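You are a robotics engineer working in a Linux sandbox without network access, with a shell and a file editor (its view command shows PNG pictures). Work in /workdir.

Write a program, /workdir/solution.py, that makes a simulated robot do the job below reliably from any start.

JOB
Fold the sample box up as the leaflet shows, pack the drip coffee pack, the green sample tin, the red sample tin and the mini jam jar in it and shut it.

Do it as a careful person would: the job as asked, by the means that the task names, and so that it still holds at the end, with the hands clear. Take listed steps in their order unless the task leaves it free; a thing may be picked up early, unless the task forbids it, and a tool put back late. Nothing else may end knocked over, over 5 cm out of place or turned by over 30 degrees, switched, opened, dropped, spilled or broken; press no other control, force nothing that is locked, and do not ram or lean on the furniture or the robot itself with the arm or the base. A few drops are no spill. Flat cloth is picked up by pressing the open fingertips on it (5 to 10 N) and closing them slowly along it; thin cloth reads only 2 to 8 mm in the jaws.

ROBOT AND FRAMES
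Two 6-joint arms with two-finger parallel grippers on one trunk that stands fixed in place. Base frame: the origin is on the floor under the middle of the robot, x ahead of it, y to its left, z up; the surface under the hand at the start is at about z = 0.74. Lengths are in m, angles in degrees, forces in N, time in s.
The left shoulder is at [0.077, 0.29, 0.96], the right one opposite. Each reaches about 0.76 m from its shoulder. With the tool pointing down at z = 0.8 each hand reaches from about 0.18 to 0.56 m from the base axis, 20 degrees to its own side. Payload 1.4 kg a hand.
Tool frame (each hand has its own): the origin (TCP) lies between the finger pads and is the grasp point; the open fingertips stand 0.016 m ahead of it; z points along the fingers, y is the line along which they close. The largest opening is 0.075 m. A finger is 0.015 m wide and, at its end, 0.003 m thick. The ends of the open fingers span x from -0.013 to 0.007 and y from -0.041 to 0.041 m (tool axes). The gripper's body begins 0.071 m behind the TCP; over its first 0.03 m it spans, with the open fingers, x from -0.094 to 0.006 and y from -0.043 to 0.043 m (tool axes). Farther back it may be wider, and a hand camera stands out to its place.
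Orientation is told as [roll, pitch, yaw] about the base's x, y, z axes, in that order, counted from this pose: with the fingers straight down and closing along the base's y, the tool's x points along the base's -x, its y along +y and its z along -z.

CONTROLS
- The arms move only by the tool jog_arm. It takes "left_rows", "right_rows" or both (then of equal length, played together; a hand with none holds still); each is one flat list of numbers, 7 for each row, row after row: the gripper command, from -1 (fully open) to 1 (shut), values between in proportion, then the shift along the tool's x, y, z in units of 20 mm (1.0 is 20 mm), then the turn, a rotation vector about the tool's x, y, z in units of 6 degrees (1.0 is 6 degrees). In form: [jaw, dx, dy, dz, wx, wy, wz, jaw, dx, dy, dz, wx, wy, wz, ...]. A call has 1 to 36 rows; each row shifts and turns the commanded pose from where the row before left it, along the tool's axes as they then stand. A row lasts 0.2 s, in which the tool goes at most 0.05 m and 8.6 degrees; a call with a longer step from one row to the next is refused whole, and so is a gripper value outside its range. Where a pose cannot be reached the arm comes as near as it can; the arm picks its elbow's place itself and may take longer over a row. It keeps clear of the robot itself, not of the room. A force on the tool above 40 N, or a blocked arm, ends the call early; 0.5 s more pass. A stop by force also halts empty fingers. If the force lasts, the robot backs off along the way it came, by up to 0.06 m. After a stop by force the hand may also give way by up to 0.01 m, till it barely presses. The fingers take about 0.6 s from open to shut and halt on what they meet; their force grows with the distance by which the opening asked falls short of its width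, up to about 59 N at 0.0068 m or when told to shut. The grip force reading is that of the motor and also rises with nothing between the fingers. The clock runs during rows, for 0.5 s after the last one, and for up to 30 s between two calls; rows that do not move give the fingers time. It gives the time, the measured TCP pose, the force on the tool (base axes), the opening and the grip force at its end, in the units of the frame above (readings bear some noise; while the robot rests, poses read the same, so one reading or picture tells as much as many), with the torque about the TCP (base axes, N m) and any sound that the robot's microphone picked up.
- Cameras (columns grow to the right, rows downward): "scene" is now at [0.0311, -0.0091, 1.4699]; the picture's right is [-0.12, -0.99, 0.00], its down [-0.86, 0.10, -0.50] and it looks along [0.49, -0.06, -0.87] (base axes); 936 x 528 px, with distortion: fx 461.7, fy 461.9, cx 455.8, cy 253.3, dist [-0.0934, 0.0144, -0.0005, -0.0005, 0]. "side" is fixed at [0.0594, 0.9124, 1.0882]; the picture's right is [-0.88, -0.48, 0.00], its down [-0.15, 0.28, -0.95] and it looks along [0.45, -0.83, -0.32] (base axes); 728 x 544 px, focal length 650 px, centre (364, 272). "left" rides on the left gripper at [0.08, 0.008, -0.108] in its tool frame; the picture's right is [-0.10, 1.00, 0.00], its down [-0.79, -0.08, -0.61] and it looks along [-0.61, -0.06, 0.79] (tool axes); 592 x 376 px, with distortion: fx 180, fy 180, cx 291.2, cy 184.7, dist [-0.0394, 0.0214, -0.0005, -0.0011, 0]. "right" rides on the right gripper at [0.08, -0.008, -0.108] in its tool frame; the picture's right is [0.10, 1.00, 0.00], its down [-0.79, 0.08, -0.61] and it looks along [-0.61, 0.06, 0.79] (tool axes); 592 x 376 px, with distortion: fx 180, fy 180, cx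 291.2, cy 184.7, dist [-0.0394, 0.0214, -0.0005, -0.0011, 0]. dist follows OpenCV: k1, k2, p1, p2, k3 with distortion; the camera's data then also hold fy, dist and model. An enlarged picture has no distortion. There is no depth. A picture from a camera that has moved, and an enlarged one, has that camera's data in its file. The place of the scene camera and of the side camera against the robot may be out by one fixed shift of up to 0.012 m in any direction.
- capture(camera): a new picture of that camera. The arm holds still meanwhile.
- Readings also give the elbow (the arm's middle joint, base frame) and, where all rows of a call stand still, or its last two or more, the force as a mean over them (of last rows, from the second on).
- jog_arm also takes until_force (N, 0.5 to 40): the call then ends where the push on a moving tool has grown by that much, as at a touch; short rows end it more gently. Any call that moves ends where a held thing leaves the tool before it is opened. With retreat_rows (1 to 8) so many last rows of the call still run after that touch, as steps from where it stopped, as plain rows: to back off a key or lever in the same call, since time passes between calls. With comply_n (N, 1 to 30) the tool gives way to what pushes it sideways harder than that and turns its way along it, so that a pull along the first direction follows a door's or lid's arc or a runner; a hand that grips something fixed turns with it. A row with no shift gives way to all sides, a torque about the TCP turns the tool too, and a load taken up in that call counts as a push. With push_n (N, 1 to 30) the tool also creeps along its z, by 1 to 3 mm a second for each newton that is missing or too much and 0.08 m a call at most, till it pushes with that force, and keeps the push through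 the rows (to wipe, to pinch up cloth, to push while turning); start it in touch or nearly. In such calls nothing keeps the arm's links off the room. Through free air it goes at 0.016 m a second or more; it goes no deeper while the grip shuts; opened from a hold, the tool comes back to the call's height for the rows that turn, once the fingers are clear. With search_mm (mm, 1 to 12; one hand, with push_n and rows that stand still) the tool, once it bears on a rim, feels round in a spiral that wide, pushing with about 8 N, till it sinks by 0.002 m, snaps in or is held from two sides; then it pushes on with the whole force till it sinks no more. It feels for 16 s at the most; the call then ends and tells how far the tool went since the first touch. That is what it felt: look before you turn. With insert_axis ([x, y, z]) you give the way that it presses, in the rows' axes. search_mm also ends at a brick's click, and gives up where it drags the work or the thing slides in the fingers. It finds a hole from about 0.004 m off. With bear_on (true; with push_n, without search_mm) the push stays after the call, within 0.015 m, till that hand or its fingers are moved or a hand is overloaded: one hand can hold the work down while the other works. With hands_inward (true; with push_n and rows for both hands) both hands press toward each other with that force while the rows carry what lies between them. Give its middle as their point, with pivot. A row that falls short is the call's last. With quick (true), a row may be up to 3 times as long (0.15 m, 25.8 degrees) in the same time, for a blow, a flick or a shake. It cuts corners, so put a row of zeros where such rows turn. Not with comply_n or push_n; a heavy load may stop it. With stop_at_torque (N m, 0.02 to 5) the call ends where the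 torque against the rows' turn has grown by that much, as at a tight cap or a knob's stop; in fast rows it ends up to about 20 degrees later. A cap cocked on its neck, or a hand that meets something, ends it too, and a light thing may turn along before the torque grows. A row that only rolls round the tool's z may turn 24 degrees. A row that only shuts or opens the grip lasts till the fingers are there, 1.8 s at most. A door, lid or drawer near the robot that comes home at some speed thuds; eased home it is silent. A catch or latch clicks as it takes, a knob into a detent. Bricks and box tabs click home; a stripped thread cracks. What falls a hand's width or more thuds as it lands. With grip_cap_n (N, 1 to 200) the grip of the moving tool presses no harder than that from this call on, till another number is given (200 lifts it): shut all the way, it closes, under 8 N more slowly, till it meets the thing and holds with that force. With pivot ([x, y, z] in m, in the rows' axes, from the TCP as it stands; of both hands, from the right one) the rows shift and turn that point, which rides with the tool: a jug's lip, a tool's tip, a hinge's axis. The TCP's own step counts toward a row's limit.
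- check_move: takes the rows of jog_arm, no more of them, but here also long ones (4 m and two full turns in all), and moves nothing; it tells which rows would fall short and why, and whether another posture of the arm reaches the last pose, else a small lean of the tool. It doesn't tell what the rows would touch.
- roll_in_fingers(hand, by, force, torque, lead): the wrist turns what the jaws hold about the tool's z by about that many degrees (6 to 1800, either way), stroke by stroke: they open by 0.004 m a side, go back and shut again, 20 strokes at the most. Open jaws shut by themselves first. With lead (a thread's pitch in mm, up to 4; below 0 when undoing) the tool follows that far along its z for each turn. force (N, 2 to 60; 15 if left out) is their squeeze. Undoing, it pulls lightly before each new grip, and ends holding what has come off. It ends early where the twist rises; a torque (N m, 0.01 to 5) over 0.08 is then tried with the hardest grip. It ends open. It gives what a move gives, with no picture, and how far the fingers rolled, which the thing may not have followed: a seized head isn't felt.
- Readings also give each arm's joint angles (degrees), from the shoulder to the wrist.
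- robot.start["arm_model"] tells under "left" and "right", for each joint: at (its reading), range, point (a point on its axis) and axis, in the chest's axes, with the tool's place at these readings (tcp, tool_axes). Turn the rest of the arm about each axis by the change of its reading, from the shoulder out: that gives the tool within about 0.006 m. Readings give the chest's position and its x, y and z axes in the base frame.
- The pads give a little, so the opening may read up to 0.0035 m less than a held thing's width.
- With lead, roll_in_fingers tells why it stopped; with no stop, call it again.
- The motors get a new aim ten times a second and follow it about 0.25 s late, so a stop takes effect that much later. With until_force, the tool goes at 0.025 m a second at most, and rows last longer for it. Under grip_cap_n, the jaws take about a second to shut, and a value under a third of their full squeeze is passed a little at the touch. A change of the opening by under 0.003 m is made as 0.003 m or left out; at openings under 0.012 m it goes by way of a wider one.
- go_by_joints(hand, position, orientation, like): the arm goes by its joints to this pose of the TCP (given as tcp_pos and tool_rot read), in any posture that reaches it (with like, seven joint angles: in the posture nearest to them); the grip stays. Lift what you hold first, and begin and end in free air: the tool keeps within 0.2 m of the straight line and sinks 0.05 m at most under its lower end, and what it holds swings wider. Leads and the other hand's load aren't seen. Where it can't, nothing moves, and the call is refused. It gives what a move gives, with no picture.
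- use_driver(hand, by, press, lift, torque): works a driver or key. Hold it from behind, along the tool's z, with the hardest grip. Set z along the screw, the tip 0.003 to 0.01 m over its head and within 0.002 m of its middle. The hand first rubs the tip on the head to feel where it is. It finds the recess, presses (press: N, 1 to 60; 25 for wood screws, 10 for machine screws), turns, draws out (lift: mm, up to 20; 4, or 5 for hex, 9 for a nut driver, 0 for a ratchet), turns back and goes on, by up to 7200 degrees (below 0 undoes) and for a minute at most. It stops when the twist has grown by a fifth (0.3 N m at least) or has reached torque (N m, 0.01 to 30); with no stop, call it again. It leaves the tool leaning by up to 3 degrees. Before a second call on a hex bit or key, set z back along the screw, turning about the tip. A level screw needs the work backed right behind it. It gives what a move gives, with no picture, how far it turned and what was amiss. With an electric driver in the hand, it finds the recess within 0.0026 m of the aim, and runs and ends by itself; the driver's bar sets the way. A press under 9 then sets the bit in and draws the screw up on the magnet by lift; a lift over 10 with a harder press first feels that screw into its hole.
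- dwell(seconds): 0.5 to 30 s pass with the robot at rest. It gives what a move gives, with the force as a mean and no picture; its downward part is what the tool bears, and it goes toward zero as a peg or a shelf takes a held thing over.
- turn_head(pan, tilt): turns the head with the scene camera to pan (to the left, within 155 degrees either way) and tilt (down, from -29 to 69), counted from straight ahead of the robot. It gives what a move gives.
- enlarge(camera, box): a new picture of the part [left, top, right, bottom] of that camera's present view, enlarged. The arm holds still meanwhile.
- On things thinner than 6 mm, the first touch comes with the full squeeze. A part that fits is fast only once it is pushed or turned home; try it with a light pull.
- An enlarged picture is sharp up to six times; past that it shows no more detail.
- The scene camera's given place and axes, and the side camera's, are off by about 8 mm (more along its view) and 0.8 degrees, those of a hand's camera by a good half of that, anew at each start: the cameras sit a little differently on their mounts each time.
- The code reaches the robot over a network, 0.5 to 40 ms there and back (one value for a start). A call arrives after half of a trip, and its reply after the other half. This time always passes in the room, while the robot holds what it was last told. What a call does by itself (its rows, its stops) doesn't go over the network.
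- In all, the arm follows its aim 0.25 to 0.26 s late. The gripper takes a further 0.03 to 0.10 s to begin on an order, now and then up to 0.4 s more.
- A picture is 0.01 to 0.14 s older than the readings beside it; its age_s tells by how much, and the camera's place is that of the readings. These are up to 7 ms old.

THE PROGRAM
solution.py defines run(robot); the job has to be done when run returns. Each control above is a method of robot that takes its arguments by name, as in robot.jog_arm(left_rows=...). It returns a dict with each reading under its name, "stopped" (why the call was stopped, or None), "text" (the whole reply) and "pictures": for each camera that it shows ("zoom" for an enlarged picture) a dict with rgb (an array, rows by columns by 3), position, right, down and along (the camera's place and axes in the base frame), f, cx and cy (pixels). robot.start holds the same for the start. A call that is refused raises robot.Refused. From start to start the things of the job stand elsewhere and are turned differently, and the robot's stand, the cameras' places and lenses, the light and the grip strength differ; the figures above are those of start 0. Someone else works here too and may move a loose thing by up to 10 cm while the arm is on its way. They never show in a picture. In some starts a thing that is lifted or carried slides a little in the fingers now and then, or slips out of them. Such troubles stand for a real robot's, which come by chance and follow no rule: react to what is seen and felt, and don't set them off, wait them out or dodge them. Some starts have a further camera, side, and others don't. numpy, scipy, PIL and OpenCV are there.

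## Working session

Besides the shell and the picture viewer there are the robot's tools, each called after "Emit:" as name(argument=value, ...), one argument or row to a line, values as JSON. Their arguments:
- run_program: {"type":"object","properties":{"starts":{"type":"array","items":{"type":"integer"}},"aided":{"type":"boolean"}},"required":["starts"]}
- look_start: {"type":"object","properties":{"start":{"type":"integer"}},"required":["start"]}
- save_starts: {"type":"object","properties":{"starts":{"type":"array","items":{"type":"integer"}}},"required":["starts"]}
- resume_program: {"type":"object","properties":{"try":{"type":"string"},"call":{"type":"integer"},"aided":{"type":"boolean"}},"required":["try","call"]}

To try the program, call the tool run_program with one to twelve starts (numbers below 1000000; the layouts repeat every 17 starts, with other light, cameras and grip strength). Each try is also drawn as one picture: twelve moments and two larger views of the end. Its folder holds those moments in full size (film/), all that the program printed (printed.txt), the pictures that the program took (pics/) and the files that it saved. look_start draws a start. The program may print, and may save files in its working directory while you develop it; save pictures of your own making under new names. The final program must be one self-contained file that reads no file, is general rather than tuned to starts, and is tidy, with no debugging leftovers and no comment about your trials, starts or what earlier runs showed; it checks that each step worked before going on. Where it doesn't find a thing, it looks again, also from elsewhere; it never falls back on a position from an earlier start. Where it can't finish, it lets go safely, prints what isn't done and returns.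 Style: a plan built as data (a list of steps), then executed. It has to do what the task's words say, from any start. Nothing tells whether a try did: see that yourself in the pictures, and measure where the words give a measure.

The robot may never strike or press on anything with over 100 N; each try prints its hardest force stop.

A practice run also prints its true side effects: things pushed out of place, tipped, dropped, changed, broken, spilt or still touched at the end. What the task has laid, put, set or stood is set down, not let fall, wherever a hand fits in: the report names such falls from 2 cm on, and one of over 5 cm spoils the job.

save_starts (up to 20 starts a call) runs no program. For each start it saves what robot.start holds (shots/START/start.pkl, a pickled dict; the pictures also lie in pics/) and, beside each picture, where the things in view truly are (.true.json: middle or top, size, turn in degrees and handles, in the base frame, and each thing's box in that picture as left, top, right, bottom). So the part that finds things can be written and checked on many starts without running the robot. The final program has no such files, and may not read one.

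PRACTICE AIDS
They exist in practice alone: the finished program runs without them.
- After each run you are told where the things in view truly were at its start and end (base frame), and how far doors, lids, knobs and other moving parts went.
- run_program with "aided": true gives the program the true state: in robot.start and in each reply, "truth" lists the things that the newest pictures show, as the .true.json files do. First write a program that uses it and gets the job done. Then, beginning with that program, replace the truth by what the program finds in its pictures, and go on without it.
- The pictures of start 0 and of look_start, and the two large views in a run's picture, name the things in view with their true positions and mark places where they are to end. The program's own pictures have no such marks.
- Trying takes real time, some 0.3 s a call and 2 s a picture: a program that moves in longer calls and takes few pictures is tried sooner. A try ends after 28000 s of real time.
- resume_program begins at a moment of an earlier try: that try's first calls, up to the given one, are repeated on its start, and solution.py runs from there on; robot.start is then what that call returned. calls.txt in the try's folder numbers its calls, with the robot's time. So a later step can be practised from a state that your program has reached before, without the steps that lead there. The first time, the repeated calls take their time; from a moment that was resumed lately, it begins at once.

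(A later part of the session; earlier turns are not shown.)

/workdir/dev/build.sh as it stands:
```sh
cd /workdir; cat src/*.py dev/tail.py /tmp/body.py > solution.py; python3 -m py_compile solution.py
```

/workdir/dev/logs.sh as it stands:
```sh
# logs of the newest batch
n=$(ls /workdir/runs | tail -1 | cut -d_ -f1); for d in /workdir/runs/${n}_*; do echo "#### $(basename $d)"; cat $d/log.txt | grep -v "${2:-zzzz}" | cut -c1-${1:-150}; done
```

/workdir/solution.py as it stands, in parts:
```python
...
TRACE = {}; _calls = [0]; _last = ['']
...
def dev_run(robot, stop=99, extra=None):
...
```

```bash
cd /workdir && cat src/d_job.py src/e_move.py && cat dev/tail.py
```

```text
# ------------------------------------------------------------------ looking at the work

class Job:
    """The robot, and what is known about the things before it."""

    def __init__(self, robot):
        self.link = Link(robot)
        self.left, self.right = self.hands = [Hand(self.link, name) for name in HANDS]
        self.box = Box((0.4, 0.15), 0)
        self.samples = samples()
        self.head_error = (NONE, NONE)
        self.table = self.room = self.pan = self.station = None

    def park(self, hand, wide=False):
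        """Take a hand out of the other's way or, if `wide`, out of the scene camera's too."""
        side = 1 if hand is self.left else -1
        place = (0.25, 0.46 * side, 0.96) if wide else (0.27, 0.15 + 0.33 * side, 0.92)
        if np.linalg.norm(hand.tip() - place) > 0.04:
            hand.rise(0.12)
            hand.swing_to(Aim(np.array(place), tool(), hand.width))

    def overview(self):
        """A picture of the scene camera, whose own error is taken out."""
        view = View(self.link.picture("scene"), self.table)
        view.nudge(*self.head_error)
        view.sway = (0.004, 0.2)
        for solid in self.left.solids() + self.right.solids():
            view.hide(solid, 2)
        self.table = view.classify().table
        return view

    def look(self, hand):
        """A picture of one hand's camera, with the other hand left out."""
        return hand.look((self.right if hand is self.left else self.left).solids())

    def stand_back(self):
        """A picture of the scene camera with both hands out of its way."""
        for hand in self.hands:
            self.park(hand, wide=True)
        return self.overview()

    def watch(self, hand, pose, unsure=()):
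        """Bring a hand to the aim `pose(box)` and measure the box and the `unsure` creases from there."""
        for attempt in range(4):
            hand.travel(hand.drawn_in(pose(self.box).raised(0.02 * (attempt % 2))))
            found = fit_box([self.overview(), self.look(hand)], self.box, unsure)
            if found:
                shifted = np.linalg.norm(pose(found).tip - pose(self.box).tip) > 0.03
                self.box = found
                if not shifted:
                    return
            elif attempt:
                self.park(hand, wide=True)
                self.box = fit_box([self.overview()], self.box, unsure) or self.box
        raise Trouble("the box is lost from sight")


def find_blank(job):
    """Find the flat blank; its place in the scene picture fixes the common frame."""
    for job.pan in (8, 25, -8):
        job.link.call("turn_head", pan=job.pan, tilt=62)
        view = job.stand_back()
        eye, axes = view.eye, view.axes
        search_box(view, job.box, range(-180, 180, 4))
        view.sway = (0.008, 0.8)
        (share,), (count,) = refine([view], job.box, (11, 7, 3, 3))
        if share > 0.7 and count > 120:
            job.head_error = (view.eye - eye, axes @ between(axes, view.axes))
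            job.room = Room(view)
            return
    raise Trouble("the flat box is not to be seen")


def calibrate(job, side):
    """Calibrate one arm by pictures of the flat blank from several postures."""
    hand = getattr(job, side)
    y = job.box.centre[1]
    if hand is job.left:
        y = np.clip(y, 0.08, 0.25)
        poses = [(0.40, y + 0.05, tool(0, -10, 0)), (0.39, y + 0.12, tool(30, -15, 0)),
                 (0.39, y - 0.04, tool(-35, -15, 0)), (0.37, y + 0.12, tool(0, -10, 80)),
                 (0.36, y, turn(Y, 25) @ tool(0, -10, -90)), (0.44, y + 0.08, turn(Y, -30) @ tool(0, 0, -90)),
                 (0.38, y + 0.15, tool(0, -5, -60))]
    else:
        y = np.clip(y - 0.13, -0.1, 0.08)
        poses = [(0.39, y, tool(0, -20, 15)), (0.38, y, turn(X, 45) @ tool(0, -28, 0)),
                 (0.37, y - 0.05, turn(X, -15) @ tool(0, -22, 0)), (0.36, y + 0.04, tool(0, -35, 90)),
                 (0.34, y, turn(Y, -20) @ tool(0, -25, 90)), (0.36, y - 0.03, tool(10, -10, -45)),
                 (0.40, y, tool(20, -25, 45))]
    seen, good = [], []
    for x, y, axes in poses:
        aim = Aim(np.array([x, y, TABLE + 0.115]), axes, 0.04)
        if not hand.can(aim):
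            continue
        hand.swing_to(aim)
        hand.move(aim)
        seen.append(hand.look())
        good = [view for view in seen if place_camera(hand, view, job.box, len(good))]
        if good:
            errors = hand.calibrate(good)
    job.park(hand, wide=True)
    if len(good) < 4 or np.median(errors) > 0.003:
        raise Trouble(f"the {side} arm could not be calibrated")


def place_camera(hand, view, box, known):
    """Fit a view's camera to the blank, from the pose that `known` earlier views foretell."""
    doubt = 4.0 if known < 2 else 1.5
    view.sway, tries = (0.004 * doubt, doubt), []
    for spin in np.radians(doubt) * np.vstack([NONE, np.eye(3), -np.eye(3)]):
        view.eye, view.axes = hand.camera_pose(view.joints, view.mounted)
        view.nudge(NONE, spin)
        (share,), (count,) = refine([view], box.copy(), (34, 22, 14, 8, 4, 2, 2), slide=1e-5)
        tries.append((count, share, view.eye, view.axes))
    count, share, view.eye, view.axes = max(tries, key=lambda t: t[0])
    return share > 0.7 and count > 50



# ---------------------------------------------------------------------- moving the box

def blend(first, second, share):
    return Box(first.centre + share * (second.centre - first.centre), first.yaw + share * (second.yaw - first.yaw), first.angle)


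def swept(stops):
    """Corners of the box all along a way through these stops."""
    return np.vstack([np.vstack(blend(a, b, share).outlines())
                      for a, b in zip(stops, stops[1:]) for share in np.linspace(0, 1, 9)])


def work_pose(job, ideal, far_side, near_side, turning=4):
    """The pose nearest to the ideal (x, y, yaw) in which the points `far_side` are clear
    of the leaflet, `near_side` is not too close to the left shoulder and the right front
    corner not too far from the right one."""
    def misfit(change):
        pose = ideal + change * scale
        box = Box(pose, pose[2])
        room = job.room.read(job.room.from_leaflet, [box.at(*point) for point in far_side])
        stretch = np.linalg.norm((box.at(0.107, -0.126) - job.right.arm.points[0])[:2]) * (turning > 1)
        lack = np.r_[0.012 - room, 0.318 - box.at(*near_side)[0], stretch - 0.553]
        return np.r_[change, np.maximum(lack, 0) / 0.002]

    scale = np.array([0.01, 0.02, turning])
    pose = ideal + scale * least_squares(misfit, np.full(3, 0.1), diff_step=0.01).x
    return Box(pose, pose[2], job.box.angle)


def way_to(job, goal):
    """Stops on the way to a goal that keep the box off the leaflet."""
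    def room(stops):
        return min(job.room.read(job.room.from_leaflet, swept(stops)).min(), 0.008)

    ways = [[job.box, blend(job.box, goal, 0.5), goal] for _ in range(4)]
    for k, way in enumerate(ways):
        way[1].centre[0] -= 0.02 * k
    return max(ways, key=room)


def shift_box(job, goal, press=17):
    """Slide the flat blank to a goal under the left hand's fingertips; this cannot turn it."""
    hand = job.left

    def on_base(box, force=NONE):
        return Aim(box.at(0, 0.01, HALF), box.axes @ tool(0, 0, -90), force=force)

    for _ in range(6):
        job.watch(hand, lambda box: on_base(box).raised(0.08))
        goal.yaw = job.box.yaw
        if job.box.near(goal, 0.015, 1):
            return
        drag = press * (0.55 * unit(goal.centre - job.box.centre) - Z)
        hand.insist(on_base(job.box).raised(0.008), on_base(job.box, -press * Z).but(rows=3))
        hand.move(*[hand.bearable(on_base(box, drag)) for box in way_to(job, goal)], step=0.015, rest=2)
        hand.insist(hand.here(width=OPEN, force=-press * Z))
        reached = hand.here(width=OPEN)
        hand.insist(reached, reached.raised(0.03), rest=0)
        job.box = Box(reached.tip - goal.axes @ [0, 0.01, 0], goal.yaw, job.box.angle)
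    raise Trouble("the blank does not slide into place")


def steer_box(job, goal):
    """Bring the box to a goal, holding it by its right wall."""
    hand = job.left

    def astride(box, width=0.04, **more):
        plane = Plane(box, "right wall")
        return Aim(plane.at(0.002, 0.028), plane.axes(0), width, **more)

    for attempt in range(7):
        job.watch(hand, lambda box: astride(box).raised(0.05))
        if job.box.near(goal, 0.006 + 0.001 * attempt, 2 + 0.4 * attempt):
            return
        goal.angle = job.box.angle
        hand.insist(astride(job.box))
        hand.insist(astride(job.box, 0.003, squeeze=OPEN, rows=3), rest=5, grip=18)
        hand.insist(*[astride(box, 0.003, squeeze=OPEN).raised(0.002) for box in way_to(job, goal)[1:]], step=0.015, swing=4)
        hand.settle(0.003)
        hand.insist(astride(goal, rows=4), astride(goal).raised(0.04), rest=0)
        job.box = goal.copy()
    raise Trouble("the box does not move into place")


def bring_back(job):
    """If the box has strayed from its station, put it back there; tells whether it had."""
    flat = job.box.angle["right wall"] < 60
    if job.box.near(job.station, *((0.045, 180) if flat else (0.014, 5))) or job.box.angle["back wall"] + job.box.angle["lid"] > 15:
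        return False
    (shift_box if flat else steer_box)(job, job.station)
    return True


def folding_pose(job, yaw=0, turning=4):
    """Where the walls are folded."""
    corners = [(0.15, 0), (0.14, 0.134), (0.14, -0.134), (0.085, -0.185), (0.124, 0.255), (0.066, 0.32)]
    return work_pose(job, (0.41, 0.15, yaw), corners, (-0.0865, 0), turning)


def first_pose(job):
    """Where the blank can be slid without turning."""
    return folding_pose(job, job.box.yaw, 0.01)


def move_box(job, pose):
    job.station = pose(job)
    (shift_box if job.box.angle["right wall"] < 60 else steer_box)(job, job.station)


# ------------------------------------------------------------------ moving the samples

LEANS = (0, -10, -20, -30, -38)     # of the hand as it takes a sample


def find_samples(job, wanted=None):
    """Find samples with the scene camera, turning the head if need be."""
    missing = list(wanted or job.samples)
    for attempt in range(3):
        if attempt:
            job.link.call("turn_head", pan=job.pan - (20 if attempt == 1 else 0), tilt=62)
        view = job.stand_back()
        missing = [sample for sample in missing if not spot_sample(view, sample, job.room)]
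        if not missing and attempt != 1:
            return
    raise Trouble(f"the {missing[0].name} is not to be seen")


def grasp(place, yaw, lean, width):
    """The aim that has the finger pads about a sample."""
    axes = tool(0, lean, yaw)
    return Aim(place + 0.011 * Z + 0.008 * axes[:, 2] * [1, 1, 0], axes, width)


def choose_grasp(job, sample, put, leans):
    """Yaw and lean for taking a sample such that `put(yaw, lean)` can follow, or None."""
    others = [other for other in job.samples if other is not sample]
    yaws = range(-60, 121, 15) if sample.round else [(sample.yaw + 90) % 180 - 90 + k for k in (-180, 0, 180)]
    choices = []
    for yaw in yaws:
        for lean in leans:
            aim = grasp(sample.place, yaw, lean, OPEN)
            fingers = aim.tip + np.array([(x, y, 0) for x in (0.007, -0.015, -0.035) for y in (-0.045, 0.045)]) @ aim.axes.T
            camera = aim.tcp + aim.axes @ BULK[0]
            gaps = [min(other.gap(fingers).min(), max(other.gap(camera) - 0.025, camera[2] - TABLE - 0.06)) for other in others]
            turning = np.degrees(np.linalg.norm(between(aim.axes, put(yaw, lean).axes)))
            choices.append((abs(lean) / 10 + abs(yaw - 30) / 90 + turning / 90 + max(0, 0.012 - min(gaps)) / 0.003, yaw, lean))
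    for _, yaw, lean in sorted(choices):
        aims = [grasp(sample.place, yaw, lean, OPEN), put(yaw, lean)]
        if abs(yaw) < 150 and job.right.can(*aims, *[aim.raised(0.08) for aim in aims]):
            return yaw, lean
    return None


def sight_sample(job, sample, reach):
    """Measure a sample's place with the right hand's camera; tells whether it was near the expected."""
    view, expected = job.look(job.right), sample.place
    if fit_sample(view, sample, reach) < 0.75:
        if not spot_sample(view, sample, job.room):
            find_samples(job, [sample])
        return False
    return np.linalg.norm(sample.place - expected) < reach


def holds(hand, sample):
    return abs(hand.width - sample.size[1] + 0.002) < 0.007


def take(job, sample, put, leans):
    """Grip a sample; returns the yaw and lean of the grip."""
    hand = job.right
    for _ in range(6):
        choice = choose_grasp(job, sample, put, leans)
        if choice is None:
            return None
        yaw, lean = choice
        turned = yaw - sample.yaw
        hand.travel(grasp(sample.place, yaw, lean, OPEN).raised(0.07))
        if not sight_sample(job, sample, 0.024):
            continue
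        hand.insist(grasp(sample.place, sample.yaw + turned, lean, OPEN).raised(0.032))
        if not sight_sample(job, sample, 0.008):
            continue
        aim = grasp(sample.place, sample.yaw + turned, lean, OPEN)
        hand.insist(aim.raised(0.028))
        hand.settle(0.003)
        hand.insist(aim, step=0.015)
        if hand.tip()[2] < aim.tip[2] + 0.012:
            hand.settle(0.003)
            hand.move(aim.but(width=sample.size[1], squeeze=OPEN, rows=3), rest=6, grip=sample.grip)
            if holds(hand, sample):
                return sample.yaw + turned, lean
        hand.insist(aim.but(rows=3), aim.raised(0.07))
    raise Trouble(f"the {sample.name} cannot be gripped")


def carry(job, sample, put, leans, height):
    """Take a sample and set it down at the aim `put(yaw, lean)`; tells whether it got there."""
    hand = job.right
    choice = take(job, sample, put, leans)
    if choice is None:
        return False
    offset = (hand.tip() - grasp(sample.place, *choice, 0).tip) @ hand.axes[:, 0]
    start, hand.trim = hand.aim, np.zeros(6)

    def goal():
        aim = put(*choice)
        return aim.but(tip=aim.tip + offset * aim.axes[:, 0] * [1, 1, 0], width=start.width, squeeze=OPEN)

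    arrived = hand.move(start.raised(height), goal().raised(height), step=0.025) or hand.move(goal().raised(height))
    if arrived and holds(hand, sample):
        if height > 0.06:
            job.box = fit_box([job.overview(), job.look(hand)], job.box, ()) or job.box
            hand.insist(goal().raised(height))
        hand.settle()
        hand.move(goal().raised(0.008), step=0.015)
    if not holds(hand, sample):
        hand.insist(hand.here(tip=hand.aim.tip + 0.02 * Z, width=OPEN))
        find_samples(job, [sample])
        return False
    hand.settle()
    hand.insist(goal().but(force=-3 * Z, rows=3))
    free = hand.here(width=start.width + 0.008, rows=4)
    hand.trim = np.zeros(6)
    hand.insist(free, free.raised(0.02).but(rows=3), free.raised(0.07), step=0.02)
    sample.place = put(*choice).tip - grasp(NONE, 0, 0, 0).tip - 0.008 * free.axes[:, 2] * [1, 1, 0]
    sample.yaw += angles_of(put(*choice).axes)[2] - choice[0]
    return True


def clear_work_place(job):
    """Set aside the samples that stand where the blank and the hands have to go, or too far off."""
    pose = folding_pose(job)
    way = swept(way_to(job, first_pose(job)) + [pose])

    def clear(sample, place):
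        x, y, _ = pose.of(place)
        return ((y < -0.36 - sample.radius or x > 0.17 + sample.radius)
                and np.linalg.norm((way - place)[:, :2], axis=1).min() > sample.radius + 0.035
                and np.linalg.norm(place[:2] - job.right.arm.points[0, :2]) < 0.51)

    def cost(sample, place):
        gap = min(other.gap(place) for other in job.samples if other is not sample) - sample.radius
        edge = job.room.read(job.room.from_rim, [place])[0] - sample.radius
        return max(0, 0.035 - gap) / 0.003 + max(0, 0.03 - edge) / 0.002 + np.linalg.norm(place - sample.place) / 0.2

    for _ in range(10):
        waiting = [sample for sample in job.samples if not clear(sample, sample.place)]
        if not waiting:
            job.park(job.right)
            return
        sample = min(waiting, key=lambda s: s.place[0] + s.place[1])
        spots = [spot for spot in table_grid((0.29, 0.56), (-0.44, -0.15), 0.01).reshape(-1, 3) if clear(sample, spot + 0.012 * (X + Y))]
        for spot in sorted(spots, key=partial(cost, sample))[:60:6]:
            def put(yaw, lean):
                return grasp(spot, yaw if sample.round else 0, lean, OPEN)

            if choose_grasp(job, sample, put, LEANS):
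                carry(job, sample, put, LEANS, 0.045)
                break
        else:
            raise Trouble(f"the {sample.name} cannot be set aside")
    raise Trouble("the work place does not get clear")


# ============ dev harness ============
import pickle, glob, time, traceback, os, copy
np.set_printoptions(precision=1, suppress=True, linewidth=220)
_log = open('log.txt', 'w'); _views = []; _truth = {}; _J = [None]; _t0 = time.time()
SH = {'left side': 'left wall', 'right side': 'right wall', 'lid flap': 'flap', 'left lid wing': 'left wing', 'right lid wing': 'right wing'}
AB = {'left wall': 'L', 'right wall': 'R', 'left front ear': 'LFe', 'right front ear': 'RFe', 'left back ear': 'LBe', 'right back ear': 'RBe', 'front wall': 'F', 'wall top': 'T', 'inner wall': 'I', 'back wall': 'B', 'lid': 'Lid', 'flap': 'Fl', 'left wing': 'LW', 'right wing': 'RW'}
def log(*a): print(f"{_J[0].link.state['time_s']:.0f}" if _J[0] else '', *a, file=_log, flush=True)
def _note(r):
    for t in r.get('truth', []):
        n = t['name'].replace('sample box ', ''); n = SH.get(n, n)
        if n == 'sample tin':
            old = [k for k in _truth if k.startswith('tin')]
            n = min(old, key=lambda k: np.linalg.norm(np.subtract(_truth[k]['centre'], t['centre']))) if old else 'tin0'
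            if old and len(old) < 2 and np.linalg.norm(np.subtract(_truth[n]['centre'], t['centre'])) > 0.04: n = 'tin1'
        _truth[n] = t
def true_box():
    if 'sample box' not in _truth: return None
    t = _truth['sample box']; b = Box(t['centre'], t['yaw'])
    for k in NAMES[1:]: b.angle[k] = _truth.get(k, {}).get('now', 0.)
    return b
def st(*names):
    b = true_box()
    if b is None: return ''
    return f"[{b.centre[0]:.3f} {b.centre[1]:.3f} y{b.yaw:.0f} t{_truth['sample box']['tilt']} " + ' '.join(f'{v}={b.angle[k]:.0f}' for k, v in AB.items() if v in names or k in names or (not names and abs(b.angle[k]) > 1.5)) + ']'
TRACE = {}; _calls = [0]; _last = ['']
def _call(self, control, _f=Link.call, **kw):
    try: r = _f(self, control, **kw)
    except self.robot.Refused as e: log('   !! refused', control, str(e)[:140]); raise
    _note(r); _calls[0] += 1
    odd = [str(v) for k, v in r.items() if ('reach' in k or k == 'stopped') and v] + [l for l in r['text'].split('\n') if l.startswith('heard')]
    msg = ' '.join(odd).split(' (the readings')[0].split('; ')[0].replace('the force on the tool passed its limit at', 'force')[:100]
    if odd and not ('would meet' in msg and _last[0] == 'meet'): log('   !!', msg, [f.name for f in traceback.extract_stack() if f.name not in ('move', 'insist', '_call', 'follow')][-1])
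    for key, (names, ax) in TRACE.items():
        if key in str(_step[0]) and control == 'jog_arm':
            J = _J[0]; h = J.left if 'left_rows' in kw else J.right; fn = [f.name for f in traceback.extract_stack() if f.name not in ('move', 'insist', '_call', 'follow', 'settle')][-1]
            if fn in ('travel', 'rise', 'hold_down', 'let_go'): continue
            tip = lambda f: (J.box.of(h.tip(f))[ax] * 1000).round().astype(int)
            log('    ', fn[:6], tip(1), tip(-1), f'w{h.width * 1000:.0f} g{r[h.name + "_grasp_force"]:.0f}', ((true_box().centre - J.box.centre)[:2] * 1000).round().astype(int) if _truth else '', st(*names.split()).split(' t')[-1][:-1])
    _last[0] = 'meet' if 'would meet' in msg else ''
    return r
Link.call = _call
def _picture(self, camera):
    r = self.robot.capture(camera=camera); _note(r); p = r['pictures'][camera]; _calls[0] += 1; J = _J[0]
    rec = dict(camera=camera, pic={**p, 'rgb': cv2.imencode('.jpg', np.asarray(p['rgb'], np.uint8), [1, 97, cv2.IMWRITE_JPEG_SAMPLING_FACTOR, cv2.IMWRITE_JPEG_SAMPLING_FACTOR_444])[1]}, truth=dict(_truth), fresh=[t['name'] for t in r.get('truth', [])], job=_snap(J, 'room'), step=_step[0])
    with open('views.pkl', 'ab') as f: pickle.dump(rec, f)
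    return p
Link.picture = _picture
def _plain(o):
    if isinstance(o, (list, tuple)): return type(o)(_plain(v) for v in o)
    if isinstance(o, dict): return {k: _plain(v) for k, v in o.items()}
    if type(o).__name__ in ('Hand', 'Arm', 'Box', 'Aim', 'Sample', 'Room'): return {'__class__': type(o).__name__, **{k: _plain(v) for k, v in vars(o).items() if k not in ('link', 'tint')}}
    return copy.deepcopy(o)
def _live(o, link):
    if isinstance(o, (list, tuple)): return type(o)(_live(v, link) for v in o)
    if isinstance(o, dict) and '__class__' in o:
        x = object.__new__(globals()[o['__class__']]); vars(x).update({k: _live(v, link) for k, v in o.items() if k != '__class__'})
        if o['__class__'] == 'Hand': x.link = link
        if o['__class__'] == 'Sample': y = [s for s in samples() if s.name == x.name][0]; vars(y).update({k: v for k, v in vars(x).items() if k not in ('slot', 'grip', 'size', 'neck')}); return y
        return x
    if isinstance(o, dict): return {k: _live(v, link) for k, v in o.items()}
    return o
def _snap(J, *skip):
    d = _plain({k: v for k, v in vars(J).items() if k not in ('link', 'hands') + skip})
    return d, {k: v for k, v in J.link.state.items() if k not in ('pictures', 'truth')}
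def _restore(snap, robot):
    J = object.__new__(Job); J.link = Link(robot); J.link.state = {**snap[1], **robot.start}
    vars(J).update(_live(snap[0], J.link)); J.hands = [J.left, J.right]; return J
_step = [0]
def dev_run(robot, stop=99, extra=None):
    first = 0
    if robot.start['time_s'] > 0:
        best = None
        for f in sorted(glob.glob('/workdir/runs/*/steps.pkl'))[::-1][:40]:
            if os.path.getsize(f) < 10: continue
            for s in pickle.load(open(f, 'rb')):
                d = abs(s['job'][1]['time_s'] - robot.start['time_s'])
                if d < 2.5 and all(np.allclose(s['job'][1][h + '_tcp_pos'], robot.start[h + '_tcp_pos'], atol=4e-3) for h in HANDS) and (best is None or d < best[0] - 1e-6): best = d, f, s
        s = best[2]; J = _J[0] = _restore(s['job'], robot); _truth.update(s['truth']); _calls[0] = s['call']
        first = [p[0] for p in PLAN].index(s['name']) if s['name'] in [p[0] for p in PLAN] else s['step']; log('resumed', best[1], s['name'], round(best[0], 2))
    else: J = _J[0] = Job(robot)
    _note(robot.start); steps = []
    for i in range(first, len(PLAN) + 1):
        name = PLAN[i][0] if i < len(PLAN) else 'end'; _step[0] = name
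        steps.append(dict(step=i, name=name, job=_snap(J), truth=dict(_truth), call=_calls[0])); pickle.dump(steps, open('steps.pkl', 'wb'))
        log(f'== {i} {name} (call {_calls[0]}, real {time.time() - _t0:.0f})', st())
        if i == len(PLAN) or i >= stop: break
        try: PLAN[i][1](J)
        except Exception as e:
            log('FAILED', repr(e), [(f.name, f.lineno) for f in traceback.extract_tb(e.__traceback__)][1:], st()); return
    if extra: extra(J)
def _cal(self, views, _f=Hand.calibrate):
    e = _f(self, views)
    if len(views) > 6 or e.max() > 0.004: log('cal', self.name, len(views), self.arm.offsets, self.arm.shift * 1000, self.mount[:3] * 1000, np.degrees(self.mount[3:]), e * 1000)
    return e
Hand.calibrate = _cal
def _fit(view, box, unsure, _f=fit_box):
    with open('views.pkl', 'ab') as f: pickle.dump(dict(fit=len(view), box=_plain(box), unsure=unsure, truth=dict(_truth), step=_step[0]), f)
    t = time.process_time(); b = _f(view, box, unsure); T = true_box()
    if b is None: log('  fit FAILED', st()); return b
    s = f'  fit {(b.centre - box.centre)[:2] * 1000} {b.yaw - box.yaw:.0f}'
    if T: s += f' err {(b.centre - T.centre)[:2] * 1000} {b.yaw - T.yaw:.1f} ' + ' '.join(f'{AB[k]}={b.angle[k]:.0f}/{T.angle[k]:.0f}' for k in NAMES[1:] if k in unsure or abs(b.angle[k] - T.angle[k]) > 6)
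    else: s += ' ' + ' '.join(f'{AB[k]}={b.angle[k]:.0f}' for k in unsure)
    log(s, f'({time.process_time() - t:.1f}s)'); return b
fit_box = _fit
def true_sample(s):
    c = [t for k, t in _truth.items() if s.name.split()[-1] in k and 'centre' in t]
    return min(c, key=lambda t: np.linalg.norm(t['centre'][:2] - s.place[:2])) if c else None
def _fs(view, s, reach, twirl=9, _f=fit_sample):
    p = s.place; c = _f(view, s, reach, twirl); t = true_sample(s)
    if c < 0.9 or (t and np.linalg.norm(s.place[:2] - t['centre'][:2]) > 0.02) or (t and t['tilt']) or not t: log(f'  {s.name} {c:.2f} {s.place[:2] * 1000} moved {(s.place - p)[:2] * 1000}', f"err {(s.place[:2] - t['centre'][:2]) * 1000} z{t['centre'][2]} t{t['tilt']}" if t else '')
    return c
fit_sample = _fs
def _holds(hand, s, _f=holds):
    ok = _f(hand, s)
    if not ok: log('  not held', hand.width)
    return ok
holds = _holds
```

Emit:
resume_program(
  try="106_start3",
  call=414,
  aided=true,
)

```text
start 3: the program ran to its end; ended at 912 s after 274 calls; force stops 0; side effects: sb box lid is still touched; sb box left dust is still touched; picture: runs/107_start3/film.png
truly, at the start (base frame, m): sample box middle [0.406, 0.128, 0.741], turned 39.0 degrees; drip coffee pack middle [0.535, -0.156, 0.754], turned 20.0 degrees; sample box inside top [0.405, 0.13, 0.743], turned 39.0 degrees; sample tin middle [0.346, -0.12, 0.754], turned -13.0 degrees; sample tin middle [0.267, -0.307, 0.754], turned 89.0 degrees; mini jam jar middle [0.428, -0.258, 0.757], turned -130.0 degrees; sample box left side middle [0.319, 0.059, 0.741], turned to 0.0 degrees (shut 90.0, open 0.0); sample box left back ear middle [0.254, 0.14, 0.741], turned to 0.0 degrees (shut 90.0, open 0.0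); sample box left front ear middle [0.385, -0.023, 0.741], turned to -0.0 degrees (shut 90.0, open 0.0); sample box back wall middle [0.341, 0.21, 0.741], turned to -0.0 degrees (shut 90.0, open 0.0); sample box left lid wing middle [0.198, 0.226, 0.741], turned to 0.0 degrees (shut 90.0, open 0.0); sample box front wall middle [0.471, 0.047, 0.741], turned to -0.0 degrees (shut 90.0, open 0.0); sample box wall top middle [0.489, 0.025, 0.741], turned to -0.0 degrees (shut 90.0, open 0.0); sample box inner wall middle [0.507, 0.003, 0.741], turned to 0.0 degrees (shut 90.0, open 0.0); sample box lid middle [0.279, 0.287, 0.741], turned to 0.0 degrees (shut 90.0, open 0.0); sample box right side middle [0.493, 0.198, 0.741], turned to 0.0 degrees (shut 90.0, open 0.0)
truly, at the end (base frame, m): sample box middle [0.387, 0.06, 0.742], turned -14.0 degrees; drip coffee pack middle [0.53, -0.261, 0.754], turned -1.0 degrees; sample box inside top [0.387, 0.061, 0.743], turned -14.0 degrees; sample tin middle [0.345, -0.242, 0.755], turned -13.0 degrees; sample tin middle [0.267, -0.307, 0.754], turned 89.0 degrees; mini jam jar middle [0.428, -0.258, 0.757], turned -130.0 degrees; sample box left lid wing middle [0.358, 0.28, 0.761], turned to 91.8 degrees (shut 90.0, open 0.0); sample box lid middle [0.436, 0.257, 0.741], turned to 0.0 degrees (shut 90.0, open 0.0); sample box lid flap middle [0.457, 0.34, 0.759], turned to 56.3 degrees (shut 90.0, open 0.0); sample box back wall middle [0.412, 0.161, 0.741], turned to -0.0 degrees (shut 90.0, open 0.0); sample box left back ear middle [0.347, 0.145, 0.767], turned to 94.9 degrees (shut 90.0, open 0.0); sample box right lid wing middle [0.516, 0.24, 0.761], turned to 89.7 degrees (shut 90.0, open 0.0); sample box right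 back ear middle [0.461, 0.116, 0.767], turned to 95.7 degrees (shut 90.0, open 0.0); sample box left side middle [0.303, 0.081, 0.767], turned to 89.5 degrees (shut 90.0, open 0.0); sample box wall top middle [0.368, -0.014, 0.792], turned to 80.5 degrees (shut 90.0, open 0.0); sample box left front ear middle [0.313, 0.0, 0.767], turned to 89.6 degrees (shut 90.0, open 0.0)
truly, parts that move: sample box left side turns from 90 (shut) to 0 (open) degrees: 0 at the start, 0 to 90.7 on the way, 89.5 at the end; sample box left back ear turns from 90 (shut) to 0 (open) degrees: 0 at the start, 0 to 159.6 on the way, 94.9 at the end; sample box left front ear turns from 90 (shut) to 0 (open) degrees: -0 at the start, -0 to 108.8 on the way, 89.6 at the end; sample box back wall turns from 90 (shut) to 0 (open) degrees: -0 at the start, -0.4 to 1.5 on the way, -0 at the end; sample box left lid wing turns from 90 (shut) to 0 (open) degrees: 0 at the start, 0 to 143.5 on the way, 91.8 at the end; sample box front wall turns from 90 (shut) to 0 (open) degrees: -0 at the start, -0 to 90.5 on the way, 89.5 at the end; sample box wall top turns from 90 (shut) to 0 (open) degrees: -0 at the start, -0 to 97.6 on the way, 80.5 at the end; sample box inner wall turns from 90 (shut) to 0 (open) degrees: 0 at the start, -2.3 to 109.3 on the way, 98.6 at the end
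```

```bash
cd /workdir && sh dev/logs.sh 107 | sed -n '1,120p' | sed 's/  */ /g' | cut -c1-220; cat src/f_fold.py
```

```text
#### 107_start3
541 resumed /workdir/runs/106_start3/steps.pkl end 0.0
541 == 13 set the box for packing (call 414, real 75) [0.407 0.142 y1 t0 L=89 R=89 LFe=90 RFe=90 LBe=93 RBe
543 fit [ 6.5 -13.2] 0 err [4.1 3.4] -0.1 RBe=92/79 (0.1s)
556 fit [ 5.6 -1.7] 0 err [2.6 1.3] 0.2 RBe=92/79 (0.1s)
556 == 14 check the back ears (call 427, real 94) [0.388 0.057 y-15 t0 L=89 R=90 LFe=90 RFe=90 LBe=93 RBe=7
560 fit [-2.9 2.1] 0 err [-0.3 3.4] 0.4 RBe=83/79 LBe=95/93 (0.5s)
562 fit [-2.7 -0.1] -0 err [-2.9 3.4] 0.3 (0.1s)
568 fit [ 3.6 -0.5] -0 err [0.7 2.9] 0.2 RBe=3/79 (0.1s)
572 !! row 8 (row 8: the arm would meet the other arm fold_ear
590 fit [-0.7 0.1] 0 err [0. 3.] 0.3 RBe=99/96 (0.3s)
594 fit [-2.1 1.7] -0 err [-2.1 4.7] 0.2 LBe=2/93 (0.1s)
615 fit [-0.7 -2.2] -0 err [-2.8 2.5] 0.0 LBe=97/95 (0.3s)
620 == 15 fold the flap up (call 477, real 163) [0.388 0.056 y-15 t0 L=90 R=90 LFe=90 RFe=90 LBe=95 RBe=96 
623 fit [ 0.8 -1.2] 0 err [-2.1 2.3] 0.2 Fl=1/0 (0.3s)
636 fit [1.2 3.9] -0 err [-0.9 3.2] 0.1 Fl=6/6 (0.3s)
649 fit [1. 3.5] 0 err [-0.9 2.7] 0.1 Fl=26/27 (0.3s)
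670 fit [-0.1 0.6] -0 err [-1. 3.3] 0.1 Fl=54/56 (0.3s)
670 == 16 fold the right wing up (call 511, real 211) [0.389 0.063 y-15 t0 L=90 R=90 LFe=90 RFe=90 LBe=95 R
673 fit [ 2.8 -2.5] -0 err [1.8 0.8] 0.0 RW=2/0 (0.3s)
686 fit [1. 0.3] -0 err [0.8 1.1] -0.2 RW=1/0 (0.4s)
699 fit [2.3 0.2] -0 err [1.1 1.3] 0.5 RW=4/5 (0.3s)
712 fit [ 1.4 -1. ] -0 err [1.5 1.3] 0.2 RW=16/15 (0.3s)
724 !! stopped in row 7 (left hand): the arm was blocked (hand on something outside) stroke
728 fit [-13.7 -1. ] 3 err [1.7 1.3] 0.3 RW=27/30 (0.3s)
740 !! stopped in row 7 (left hand): the arm was blocked (hand on something outside) stroke
750 fit [-7.5 -0.4] 3 err [1.2 1.9] -0.3 RW=70/73 (0.3s)
754 fit [ 1.6 -1.3] -0 err [2.8 0.6] -0.3 (0.1s)
764 fit [ 5.2 -0.1] 1 err [ 2.2 -1.1] -0.2 (0.1s)
767 fit [-1.3 1.2] 0 err [0.9 0.1] 0.0 RW=70/73 (0.3s)
789 fit [1.3 1.9] 0 err [2.2 3. ] 0.1 RW=86/90 (0.3s)
789 == 17 fold the left wing up (call 597, real 321) [0.388 0.060 y-14 t0 L=90 R=90 LFe=90 RFe=90 LBe=95 RB
793 fit [-2.6 0.8] -0 err [-0.5 3.8] 0.1 LW=-1/0 (0.3s)
805 fit [-2.7 -0.2] 0 err [-1.2 2.6] 0.4 LW=-1/0 (0.3s)
818 fit [-3.2 1.7] 0 err [-2.4 2.3] -0.3 LW=-1/0 (0.3s)
830 fit [-2.4 1.3] 0 err [-1.8 2.7] 0.1 LW=-1/0 (0.3s)
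843 fit [-2.1 1.4] 0 err [-1.9 3. ] 0.4 LW=-0/0 (0.3s)
855 fit [-3.1 0.6] 0 err [-1.9 2.6] -0.3 LW=1/1 (0.3s)
867 fit [-1.2 1.3] 0 err [-1.1 2.9] -0.1 LW=28/28 (0.3s)
871 fit [ 4.7 -2.2] -0 err [3.6 0.7] -0.3 T=74/80 (0.1s)
880 fit [ 3.4 -1.2] 1 err [ 0.4 -0.2] -0.1 T=74/80 (0.1s)
884 fit [-2.6 3.7] 0 err [-2.2 3.5] 0.1 T=74/80 LW=27/28 (0.3s)
905 fit [-1.2 0.3] 0 err [-2.4 2.8] 0.1 T=74/80 LW=83/84 (0.3s)
912 FAILED Trouble('the left hand cannot reach [0.397, 0.272, 0.743]') [('fold', 1399), ('stroke', 1375), (


# ------------------------------------------------------------------ folding the panels

def span(length, inset, angle, roll):
    """Opening at which the outer finger holds a panel at an angle, the inner one `inset` inside its crease."""
    if angle - roll < 90:
        return length * cos(angle - roll) + inset * cos(roll) + HALF
    return (inset * sin(angle) + HALF) / sin(angle - roll)


def stroke(hand, plane, length, angle, lean, top, last_roll=40, dwell=5, press=22):
    """Bend a panel up by one stroke, to `top` at the most.

    The inner finger pins the card beside the crease.  The outer one closes on the panel's
    edge and lifts it as the hand rolls about the inner fingertip."""
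    flat = angle < 13
    angle = 0 if flat else angle
    roll = first_roll = -2.3 if flat else np.interp(angle, [13, 35, 70], [-0.5, 1, 12])
    inset = min(0.045, (OPEN - 0.0055 - length * cos(angle - roll)) / cos(roll))
    aim = Aim(plane.at(-inset, HALF), plane.axes(roll, lean), OPEN, -plane.outer)
    hand.insist(aim.raised(0.008))
    hand.settle()

    def pressing(force, share):
        return hand.bearable(aim.but(force=-force * Z, torque=np.cross(share * OPEN * plane.out, -force * Z), rows=2))

    hand.insist(pressing(7, 0.5), pressing(press + 2, 0.5 * flat))
    hand.trim = np.zeros(6)
    aim = aim.but(tip=hand.tip(aim.finger))
    inset = np.clip(-plane.of(aim.tip)[0], inset - 0.004, inset + 0.002)
    hand.insist(pressing(press + 2, 0.5 * flat).but(width=span(length, inset, angle, roll), squeeze=0.008, rows=4), rest=3, grip=12)
    edge = length * sin(angle - roll) - inset * sin(roll)

    def bending(roll, angle, least):
        width = span(length, inset, angle, roll)
        return hand.bearable(aim.but(axes=plane.axes(roll, lean), width=width, force=-press * Z,
                                     squeeze=np.clip(width - least, 0, 0.007)))

    aims = []
    for roll in first_roll + (last_roll - first_roll) * np.array([0.06, 0.17, 0.3, 0.43, 0.56, 0.68, 0.8, 0.9, 1]):
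        angle = np.clip(roll + np.degrees(np.arcsin(min(1, (inset * sin(roll) + edge) / length))), angle, roll + 75)
        aims.append(bending(roll, min(angle, top), span(length, inset, top, roll)))
        if angle > top - 8:
            break
    if hand.move(*aims, step=0.02, swing=8, grip=12) and (angle - roll > 42 or angle > top - 8):
        least = span(length, inset, top, roll)
        hand.move(*[bending(roll, a, least - 0.003) for a in np.linspace(min(angle, top), top, 6)[1:]], step=0.02, rest=2, grip=18)
        if dwell and hand.width < least + 0.004:
            hand.link.wait(dwell)
    width, back = hand.width, max(first_roll, 4)
    aim = aim.but(tip=hand.tip(aim.finger))
    opening = [aim.but(axes=plane.axes(roll - (roll - back) * k / 8, lean), width=width + (OPEN - width) * k / 4, force=-11 * Z)
               for k in range(1, 5)]
    aim = aim.but(axes=plane.axes(back, lean))
    hand.insist(*opening, aim.but(force=-8 * Z), aim, aim.raised(0.008), step=0.02, rest=0)


def fold(job, name, goal, top, along=0.0, lean=0, **options):
    """Fold a panel up with the left hand till it stays at `goal` or more."""
    def over(box):
        plane = Plane(box, name, along)
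        return Aim(plane.at(0.005, 0.075), plane.axes(0, lean))

    for _ in range(14):
        job.watch(job.left, over, {name: (0, 110)})
        if job.box.angle[name] >= goal:
            return
        if not bring_back(job):
            stroke(job.left, Plane(job.box, name, along), length_of(name), job.box.angle[name], lean, top, **options)
    raise Trouble(f"the {name} does not stay up")


def hold_down(job, hand, place, axes, width, force=20):
    """Press the card to the table, so that the other hand can work on it."""
    def landing(box):
        return Aim(box.at(*place), box.axes @ axes, width)

    job.watch(hand, lambda box: landing(box).raised(0.075))
    if bring_back(job):
        job.watch(hand, lambda box: landing(box).raised(0.075))
    aim = landing(job.box)
    hand.insist(aim.raised(0.01), aim.but(force=-4 * Z, rows=2))
    hand.insist(hand.bearable(aim.but(tip=hand.tip(), force=-force * Z)), step=0.015)


def hold_base(job):
    hold_down(job, job.left, (0.025, 0.02, HALF), turn(X, -8) @ tool(0, -15, 0), 0.012)


def fold_ear(job, side, end, goal):
    """Sweep an ear in with one finger; a back ear is then pinched flat to its wall, to set it."""
    name, s, e = f"{side} {end} ear", 1 if side == "right" else -1, 1 if end == "back" else -1
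    hand = job.left if end == "back" else job.right
    sweeping = turn(Y, 6 * s) @ tool(0, -30 * (e < 0), 90)
    pinching = turn(X, -16) @ tool(0, 0, 90)

    def aim(box, out, inward, axes=sweeping, finger=-s, width=0.045, push=(0, 0), height=0.01, **more):
        """`out` runs from the ear's crease along its wall, `inward` toward the box's middle."""
        lead = 0 if axes is pinching else 0.0065 if e > 0 else 0.016
        return Aim(box.at(s * (0.0865 - inward), e * (0.076 + lead + out), height), box.axes @ axes, width, finger,
                   box.axes @ [-s * push[1], e * push[0], 0], **more)

    for attempt in range(5):
        job.watch(hand, lambda box: aim(box, 0.034, -0.02, height=0.075), {name: (0, 130 if attempt else 20)})
        angle, at = job.box.angle[name], partial(aim, job.box)
        if angle >= goal:
            return
        if angle < 45 or end == "front":
            hand.insist(at(0.034, -0.02, height=0.013))
            hand.settle(0.004)
            hand.trim = np.zeros(6)
            arc = [at(*0.034 * ray(a), push=2.2 * ray(a + 90)) for a in range(15, 91, 15)]
            hand.move(at(0.034, -0.005), *arc, at(-0.006, 0.034, push=(-2.2, 0)), at(-0.019, 0.031, push=(-2.4, 0)), step=0.02, rest=2)
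            if end == "front":
                job.link.wait(5)
            hand.insist(at(-0.002, 0.034, push=(-1.2, 0)), at(0.012, 0.034, push=(-0.5, 0)), at(0.028, 0.03), step=0.025, rest=0)
        if end == "back":
            at = partial(at, axes=pinching, finger=s, width=0.055, height=0.014)
            hand.insist(at(0.042, 0.032))
            hand.settle(0.004)
            hand.trim = np.zeros(6)
            hand.move(at(0.01, 0.03, push=(-2, 0)), at(-0.02, 0.03, push=(-2.5, 0)), step=0.02)
            hand.move(at(-0.02, 0.028, width=0.034, push=(-2, 0), rows=2), at(-0.02, 0.012, width=0.014, push=(-1, 0), rows=3), rest=4, grip=10)
            job.link.wait(5)
            hand.insist(at(-0.02, 0.03, rows=3), at(0.022, 0.03), rest=0)
        hand.let_go()
    raise Trouble(f"the {name} does not stay in")


def fold_back_ears(job):
    hold_down(job, job.right, (0, -0.15 if job.box.angle["front wall"] < 20 else -0.035, HALF), tool(0, -28, 90), OPEN)
    for side in ("right", "left"):
        fold_ear(job, side, "back", 85)
    job.right.let_go()


def check_back_ears(job):
    """Fold the back ears in again if a hand has pushed them out, for they would stop the back wall."""
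    ears = dict.fromkeys(("left back ear", "right back ear"), (60, 112))
    job.watch(job.left, lambda box: Aim(box.at(0, 0.11, 0.085), box.axes @ tool(0, 0, 90)), ears)
    if min(job.box.angle[name] for name in ears) < 85:
        fold_back_ears(job)
        job.park(job.right)


def fold_front_ears(job):
    hold_base(job)
    for side in ("right", "left"):
        fold_ear(job, side, "front", 60)
    job.left.let_go()
    job.park(job.right)
```

View /workdir/runs/107_start3/film.png

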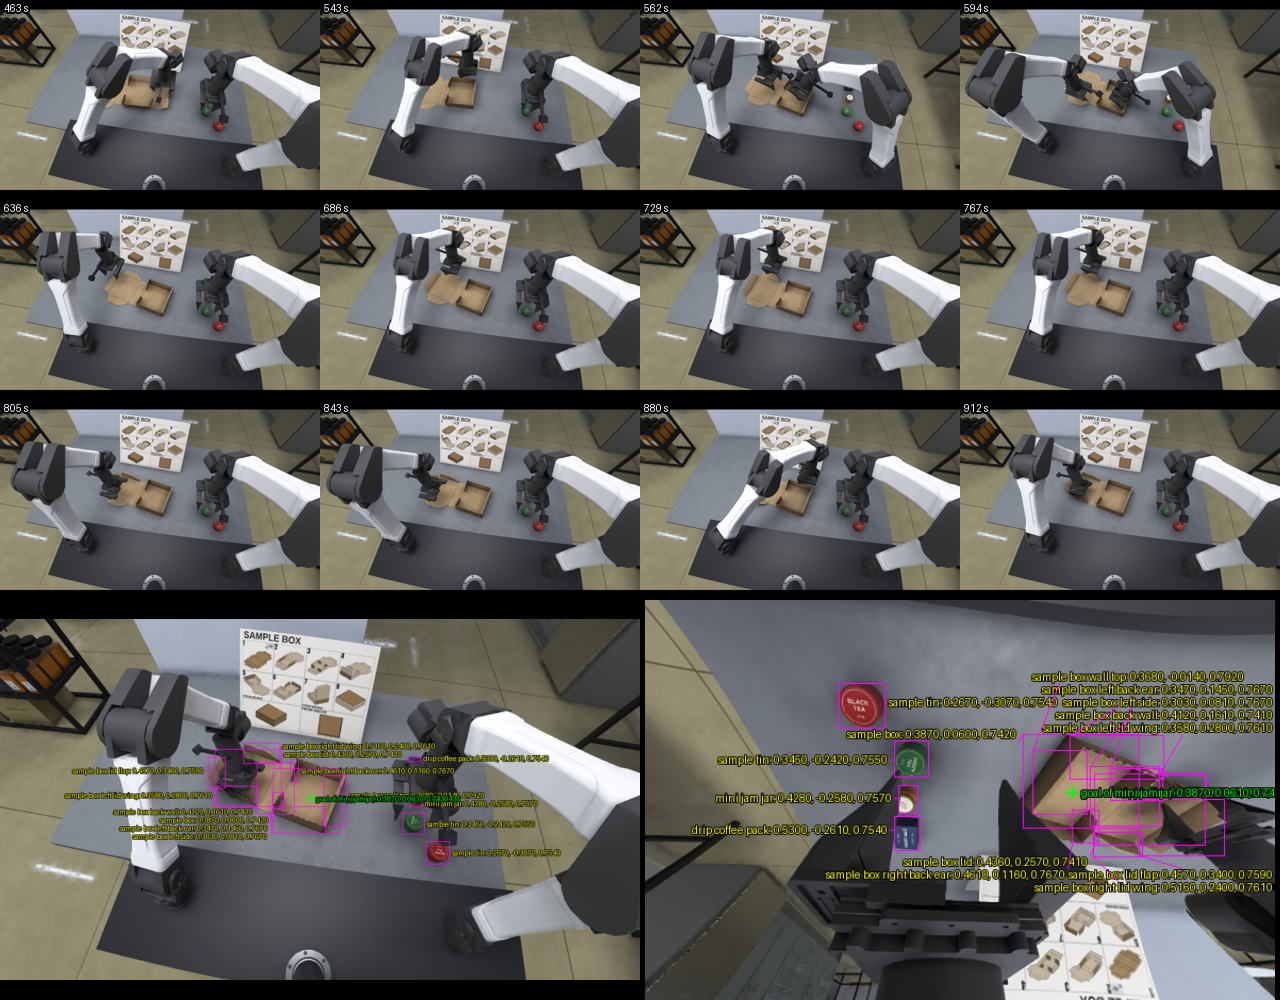

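```bash
cd /workdir && nproc && sed -n 1375p solution.py && cat > /tmp/body.py <<'EOF'
TRACE['left wing']=('LW',[0,2])
def run(robot): dev_run(robot, 18)
EOF
sh dev/build.sh; sed -n '597,640p' runs/107_start3/calls.txt | cut -c1-160 | head -20; ls runs/107_start3/pics | tail -30 | tr '\n' ' '
```

```text
2
    if hand.move(*aims, step=0.02, swing=8, grip=12) and (angle - roll > 42 or angle > top - 8):
597 789.2 s capture
598 790.3 s jog_arm
599 791.6 s go_by_joints
600 792.6 s jog_arm
601 792.6 s capture
602 792.6 s capture
603 794.2 s jog_arm
604 795.2 s jog_arm
605 796.7 s jog_arm
606 798.6 s jog_arm
607 801.1 s jog_arm
608 804.0 s jog_arm
609 805.3 s jog_arm
610 805.3 s capture
611 805.4 s capture
612 807.0 s jog_arm
613 807.9 s jog_arm
614 809.4 s jog_arm
615 811.4 s jog_arm
616 813.9 s jog_arm
678_left.json 678_left.png 686_scene.json 686_scene.png 687_left.json 687_left.png 695_scene.json 695_scene.png 696_left.json 696_left.png 703_scene.json 703_scene.png 704_left.json 704_left.png 708_scene.json 708_scene.png 709_left.json 709_left.png 715_scene.json 715_scene.png 716_left.json 716_left.png 720_scene.json 720_scene.png 721_left.json 721_left.png 731_scene.json 731_scene.png 732_left.json 732_left.png 
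```

Emit:
resume_program(
  try="107_start3",
  call=597,
  aided=true,
)

```text
start 3: the program ran to its end; ended at 919 s after 95 calls; force stops 0; side effects: none; picture: runs/108_start3/film.png
truly, at the start (base frame, m): sample box middle [0.406, 0.128, 0.741], turned 39.0 degrees; drip coffee pack middle [0.535, -0.156, 0.754], turned 20.0 degrees; sample box inside top [0.405, 0.13, 0.743], turned 39.0 degrees; sample tin middle [0.346, -0.12, 0.754], turned -13.0 degrees; sample tin middle [0.267, -0.307, 0.754], turned 89.0 degrees; mini jam jar middle [0.428, -0.258, 0.757], turned -130.0 degrees; sample box left side middle [0.319, 0.059, 0.741], turned to 0.0 degrees (shut 90.0, open 0.0); sample box left back ear middle [0.254, 0.14, 0.741], turned to 0.0 degrees (shut 90.0, open 0.0); sample box left front ear middle [0.385, -0.023, 0.741], turned to -0.0 degrees (shut 90.0, open 0.0); sample box back wall middle [0.341, 0.21, 0.741], turned to -0.0 degrees (shut 90.0, open 0.0); sample box left lid wing middle [0.198, 0.226, 0.741], turned to 0.0 degrees (shut 90.0, open 0.0); sample box front wall middle [0.471, 0.047, 0.741], turned to -0.0 degrees (shut 90.0, open 0.0); sample box wall top middle [0.489, 0.025, 0.741], turned to -0.0 degrees (shut 90.0, open 0.0); sample box inner wall middle [0.507, 0.003, 0.741], turned to 0.0 degrees (shut 90.0, open 0.0); sample box lid middle [0.279, 0.287, 0.741], turned to 0.0 degrees (shut 90.0, open 0.0); sample box right side middle [0.493, 0.198, 0.741], turned to 0.0 degrees (shut 90.0, open 0.0)
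truly, at the end (base frame, m): sample box middle [0.386, 0.062, 0.742], turned -14.0 degrees; drip coffee pack middle [0.53, -0.261, 0.754], turned -1.0 degrees; sample box inside top [0.387, 0.063, 0.743], turned -14.0 degrees; sample tin middle [0.345, -0.242, 0.755], turned -13.0 degrees; sample tin middle [0.267, -0.307, 0.754], turned 89.0 degrees; mini jam jar middle [0.428, -0.258, 0.757], turned -130.0 degrees; sample box left lid wing middle [0.354, 0.282, 0.761], turned to 84.5 degrees (shut 90.0, open 0.0); sample box lid middle [0.434, 0.259, 0.741], turned to 0.0 degrees (shut 90.0, open 0.0); sample box lid flap middle [0.455, 0.342, 0.759], turned to 56.2 degrees (shut 90.0, open 0.0); sample box left back ear middle [0.346, 0.147, 0.767], turned to 94.9 degrees (shut 90.0, open 0.0); sample box back wall middle [0.411, 0.163, 0.742], turned to -0.0 degrees (shut 90.0, open 0.0); sample box right lid wing middle [0.515, 0.243, 0.761], turned to 89.7 degrees (shut 90.0, open 0.0); sample box right back ear middle [0.46, 0.118, 0.767], turned to 95.7 degrees (shut 90.0, open 0.0); sample box left side middle [0.302, 0.082, 0.767], turned to 89.5 degrees (shut 90.0, open 0.0); sample box wall top middle [0.368, -0.012, 0.792], turned to 80.5 degrees (shut 90.0, open 0.0); sample box left front ear middle [0.312, 0.001, 0.767], turned to 89.6 degrees (shut 90.0, open 0.0)
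truly, parts that move: sample box left side turns from 90 (shut) to 0 (open) degrees: 0 at the start, 0 to 89.6 on the way, 89.5 at the end; sample box left back ear turns from 90 (shut) to 0 (open) degrees: 0 at the start, 0 to 159.6 on the way, 94.9 at the end; sample box left front ear turns from 90 (shut) to 0 (open) degrees: -0 at the start, -0 to 89.6 on the way, 89.6 at the end; sample box back wall turns from 90 (shut) to 0 (open) degrees: -0 at the start, -0.4 to 0.2 on the way, -0 at the end; sample box left lid wing turns from 90 (shut) to 0 (open) degrees: 0 at the start, 0 to 144.8 on the way, 84.5 at the end; sample box front wall turns from 90 (shut) to 0 (open) degrees: -0 at the start, -0 to 89.5 on the way, 89.5 at the end; sample box wall top turns from 90 (shut) to 0 (open) degrees: -0 at the start, -0 to 80.5 on the way, 80.5 at the end; sample box inner wall turns from 90 (shut) to 0 (open) degrees: 0 at the start, 0 to 98.7 on the way, 98.6 at the end
```

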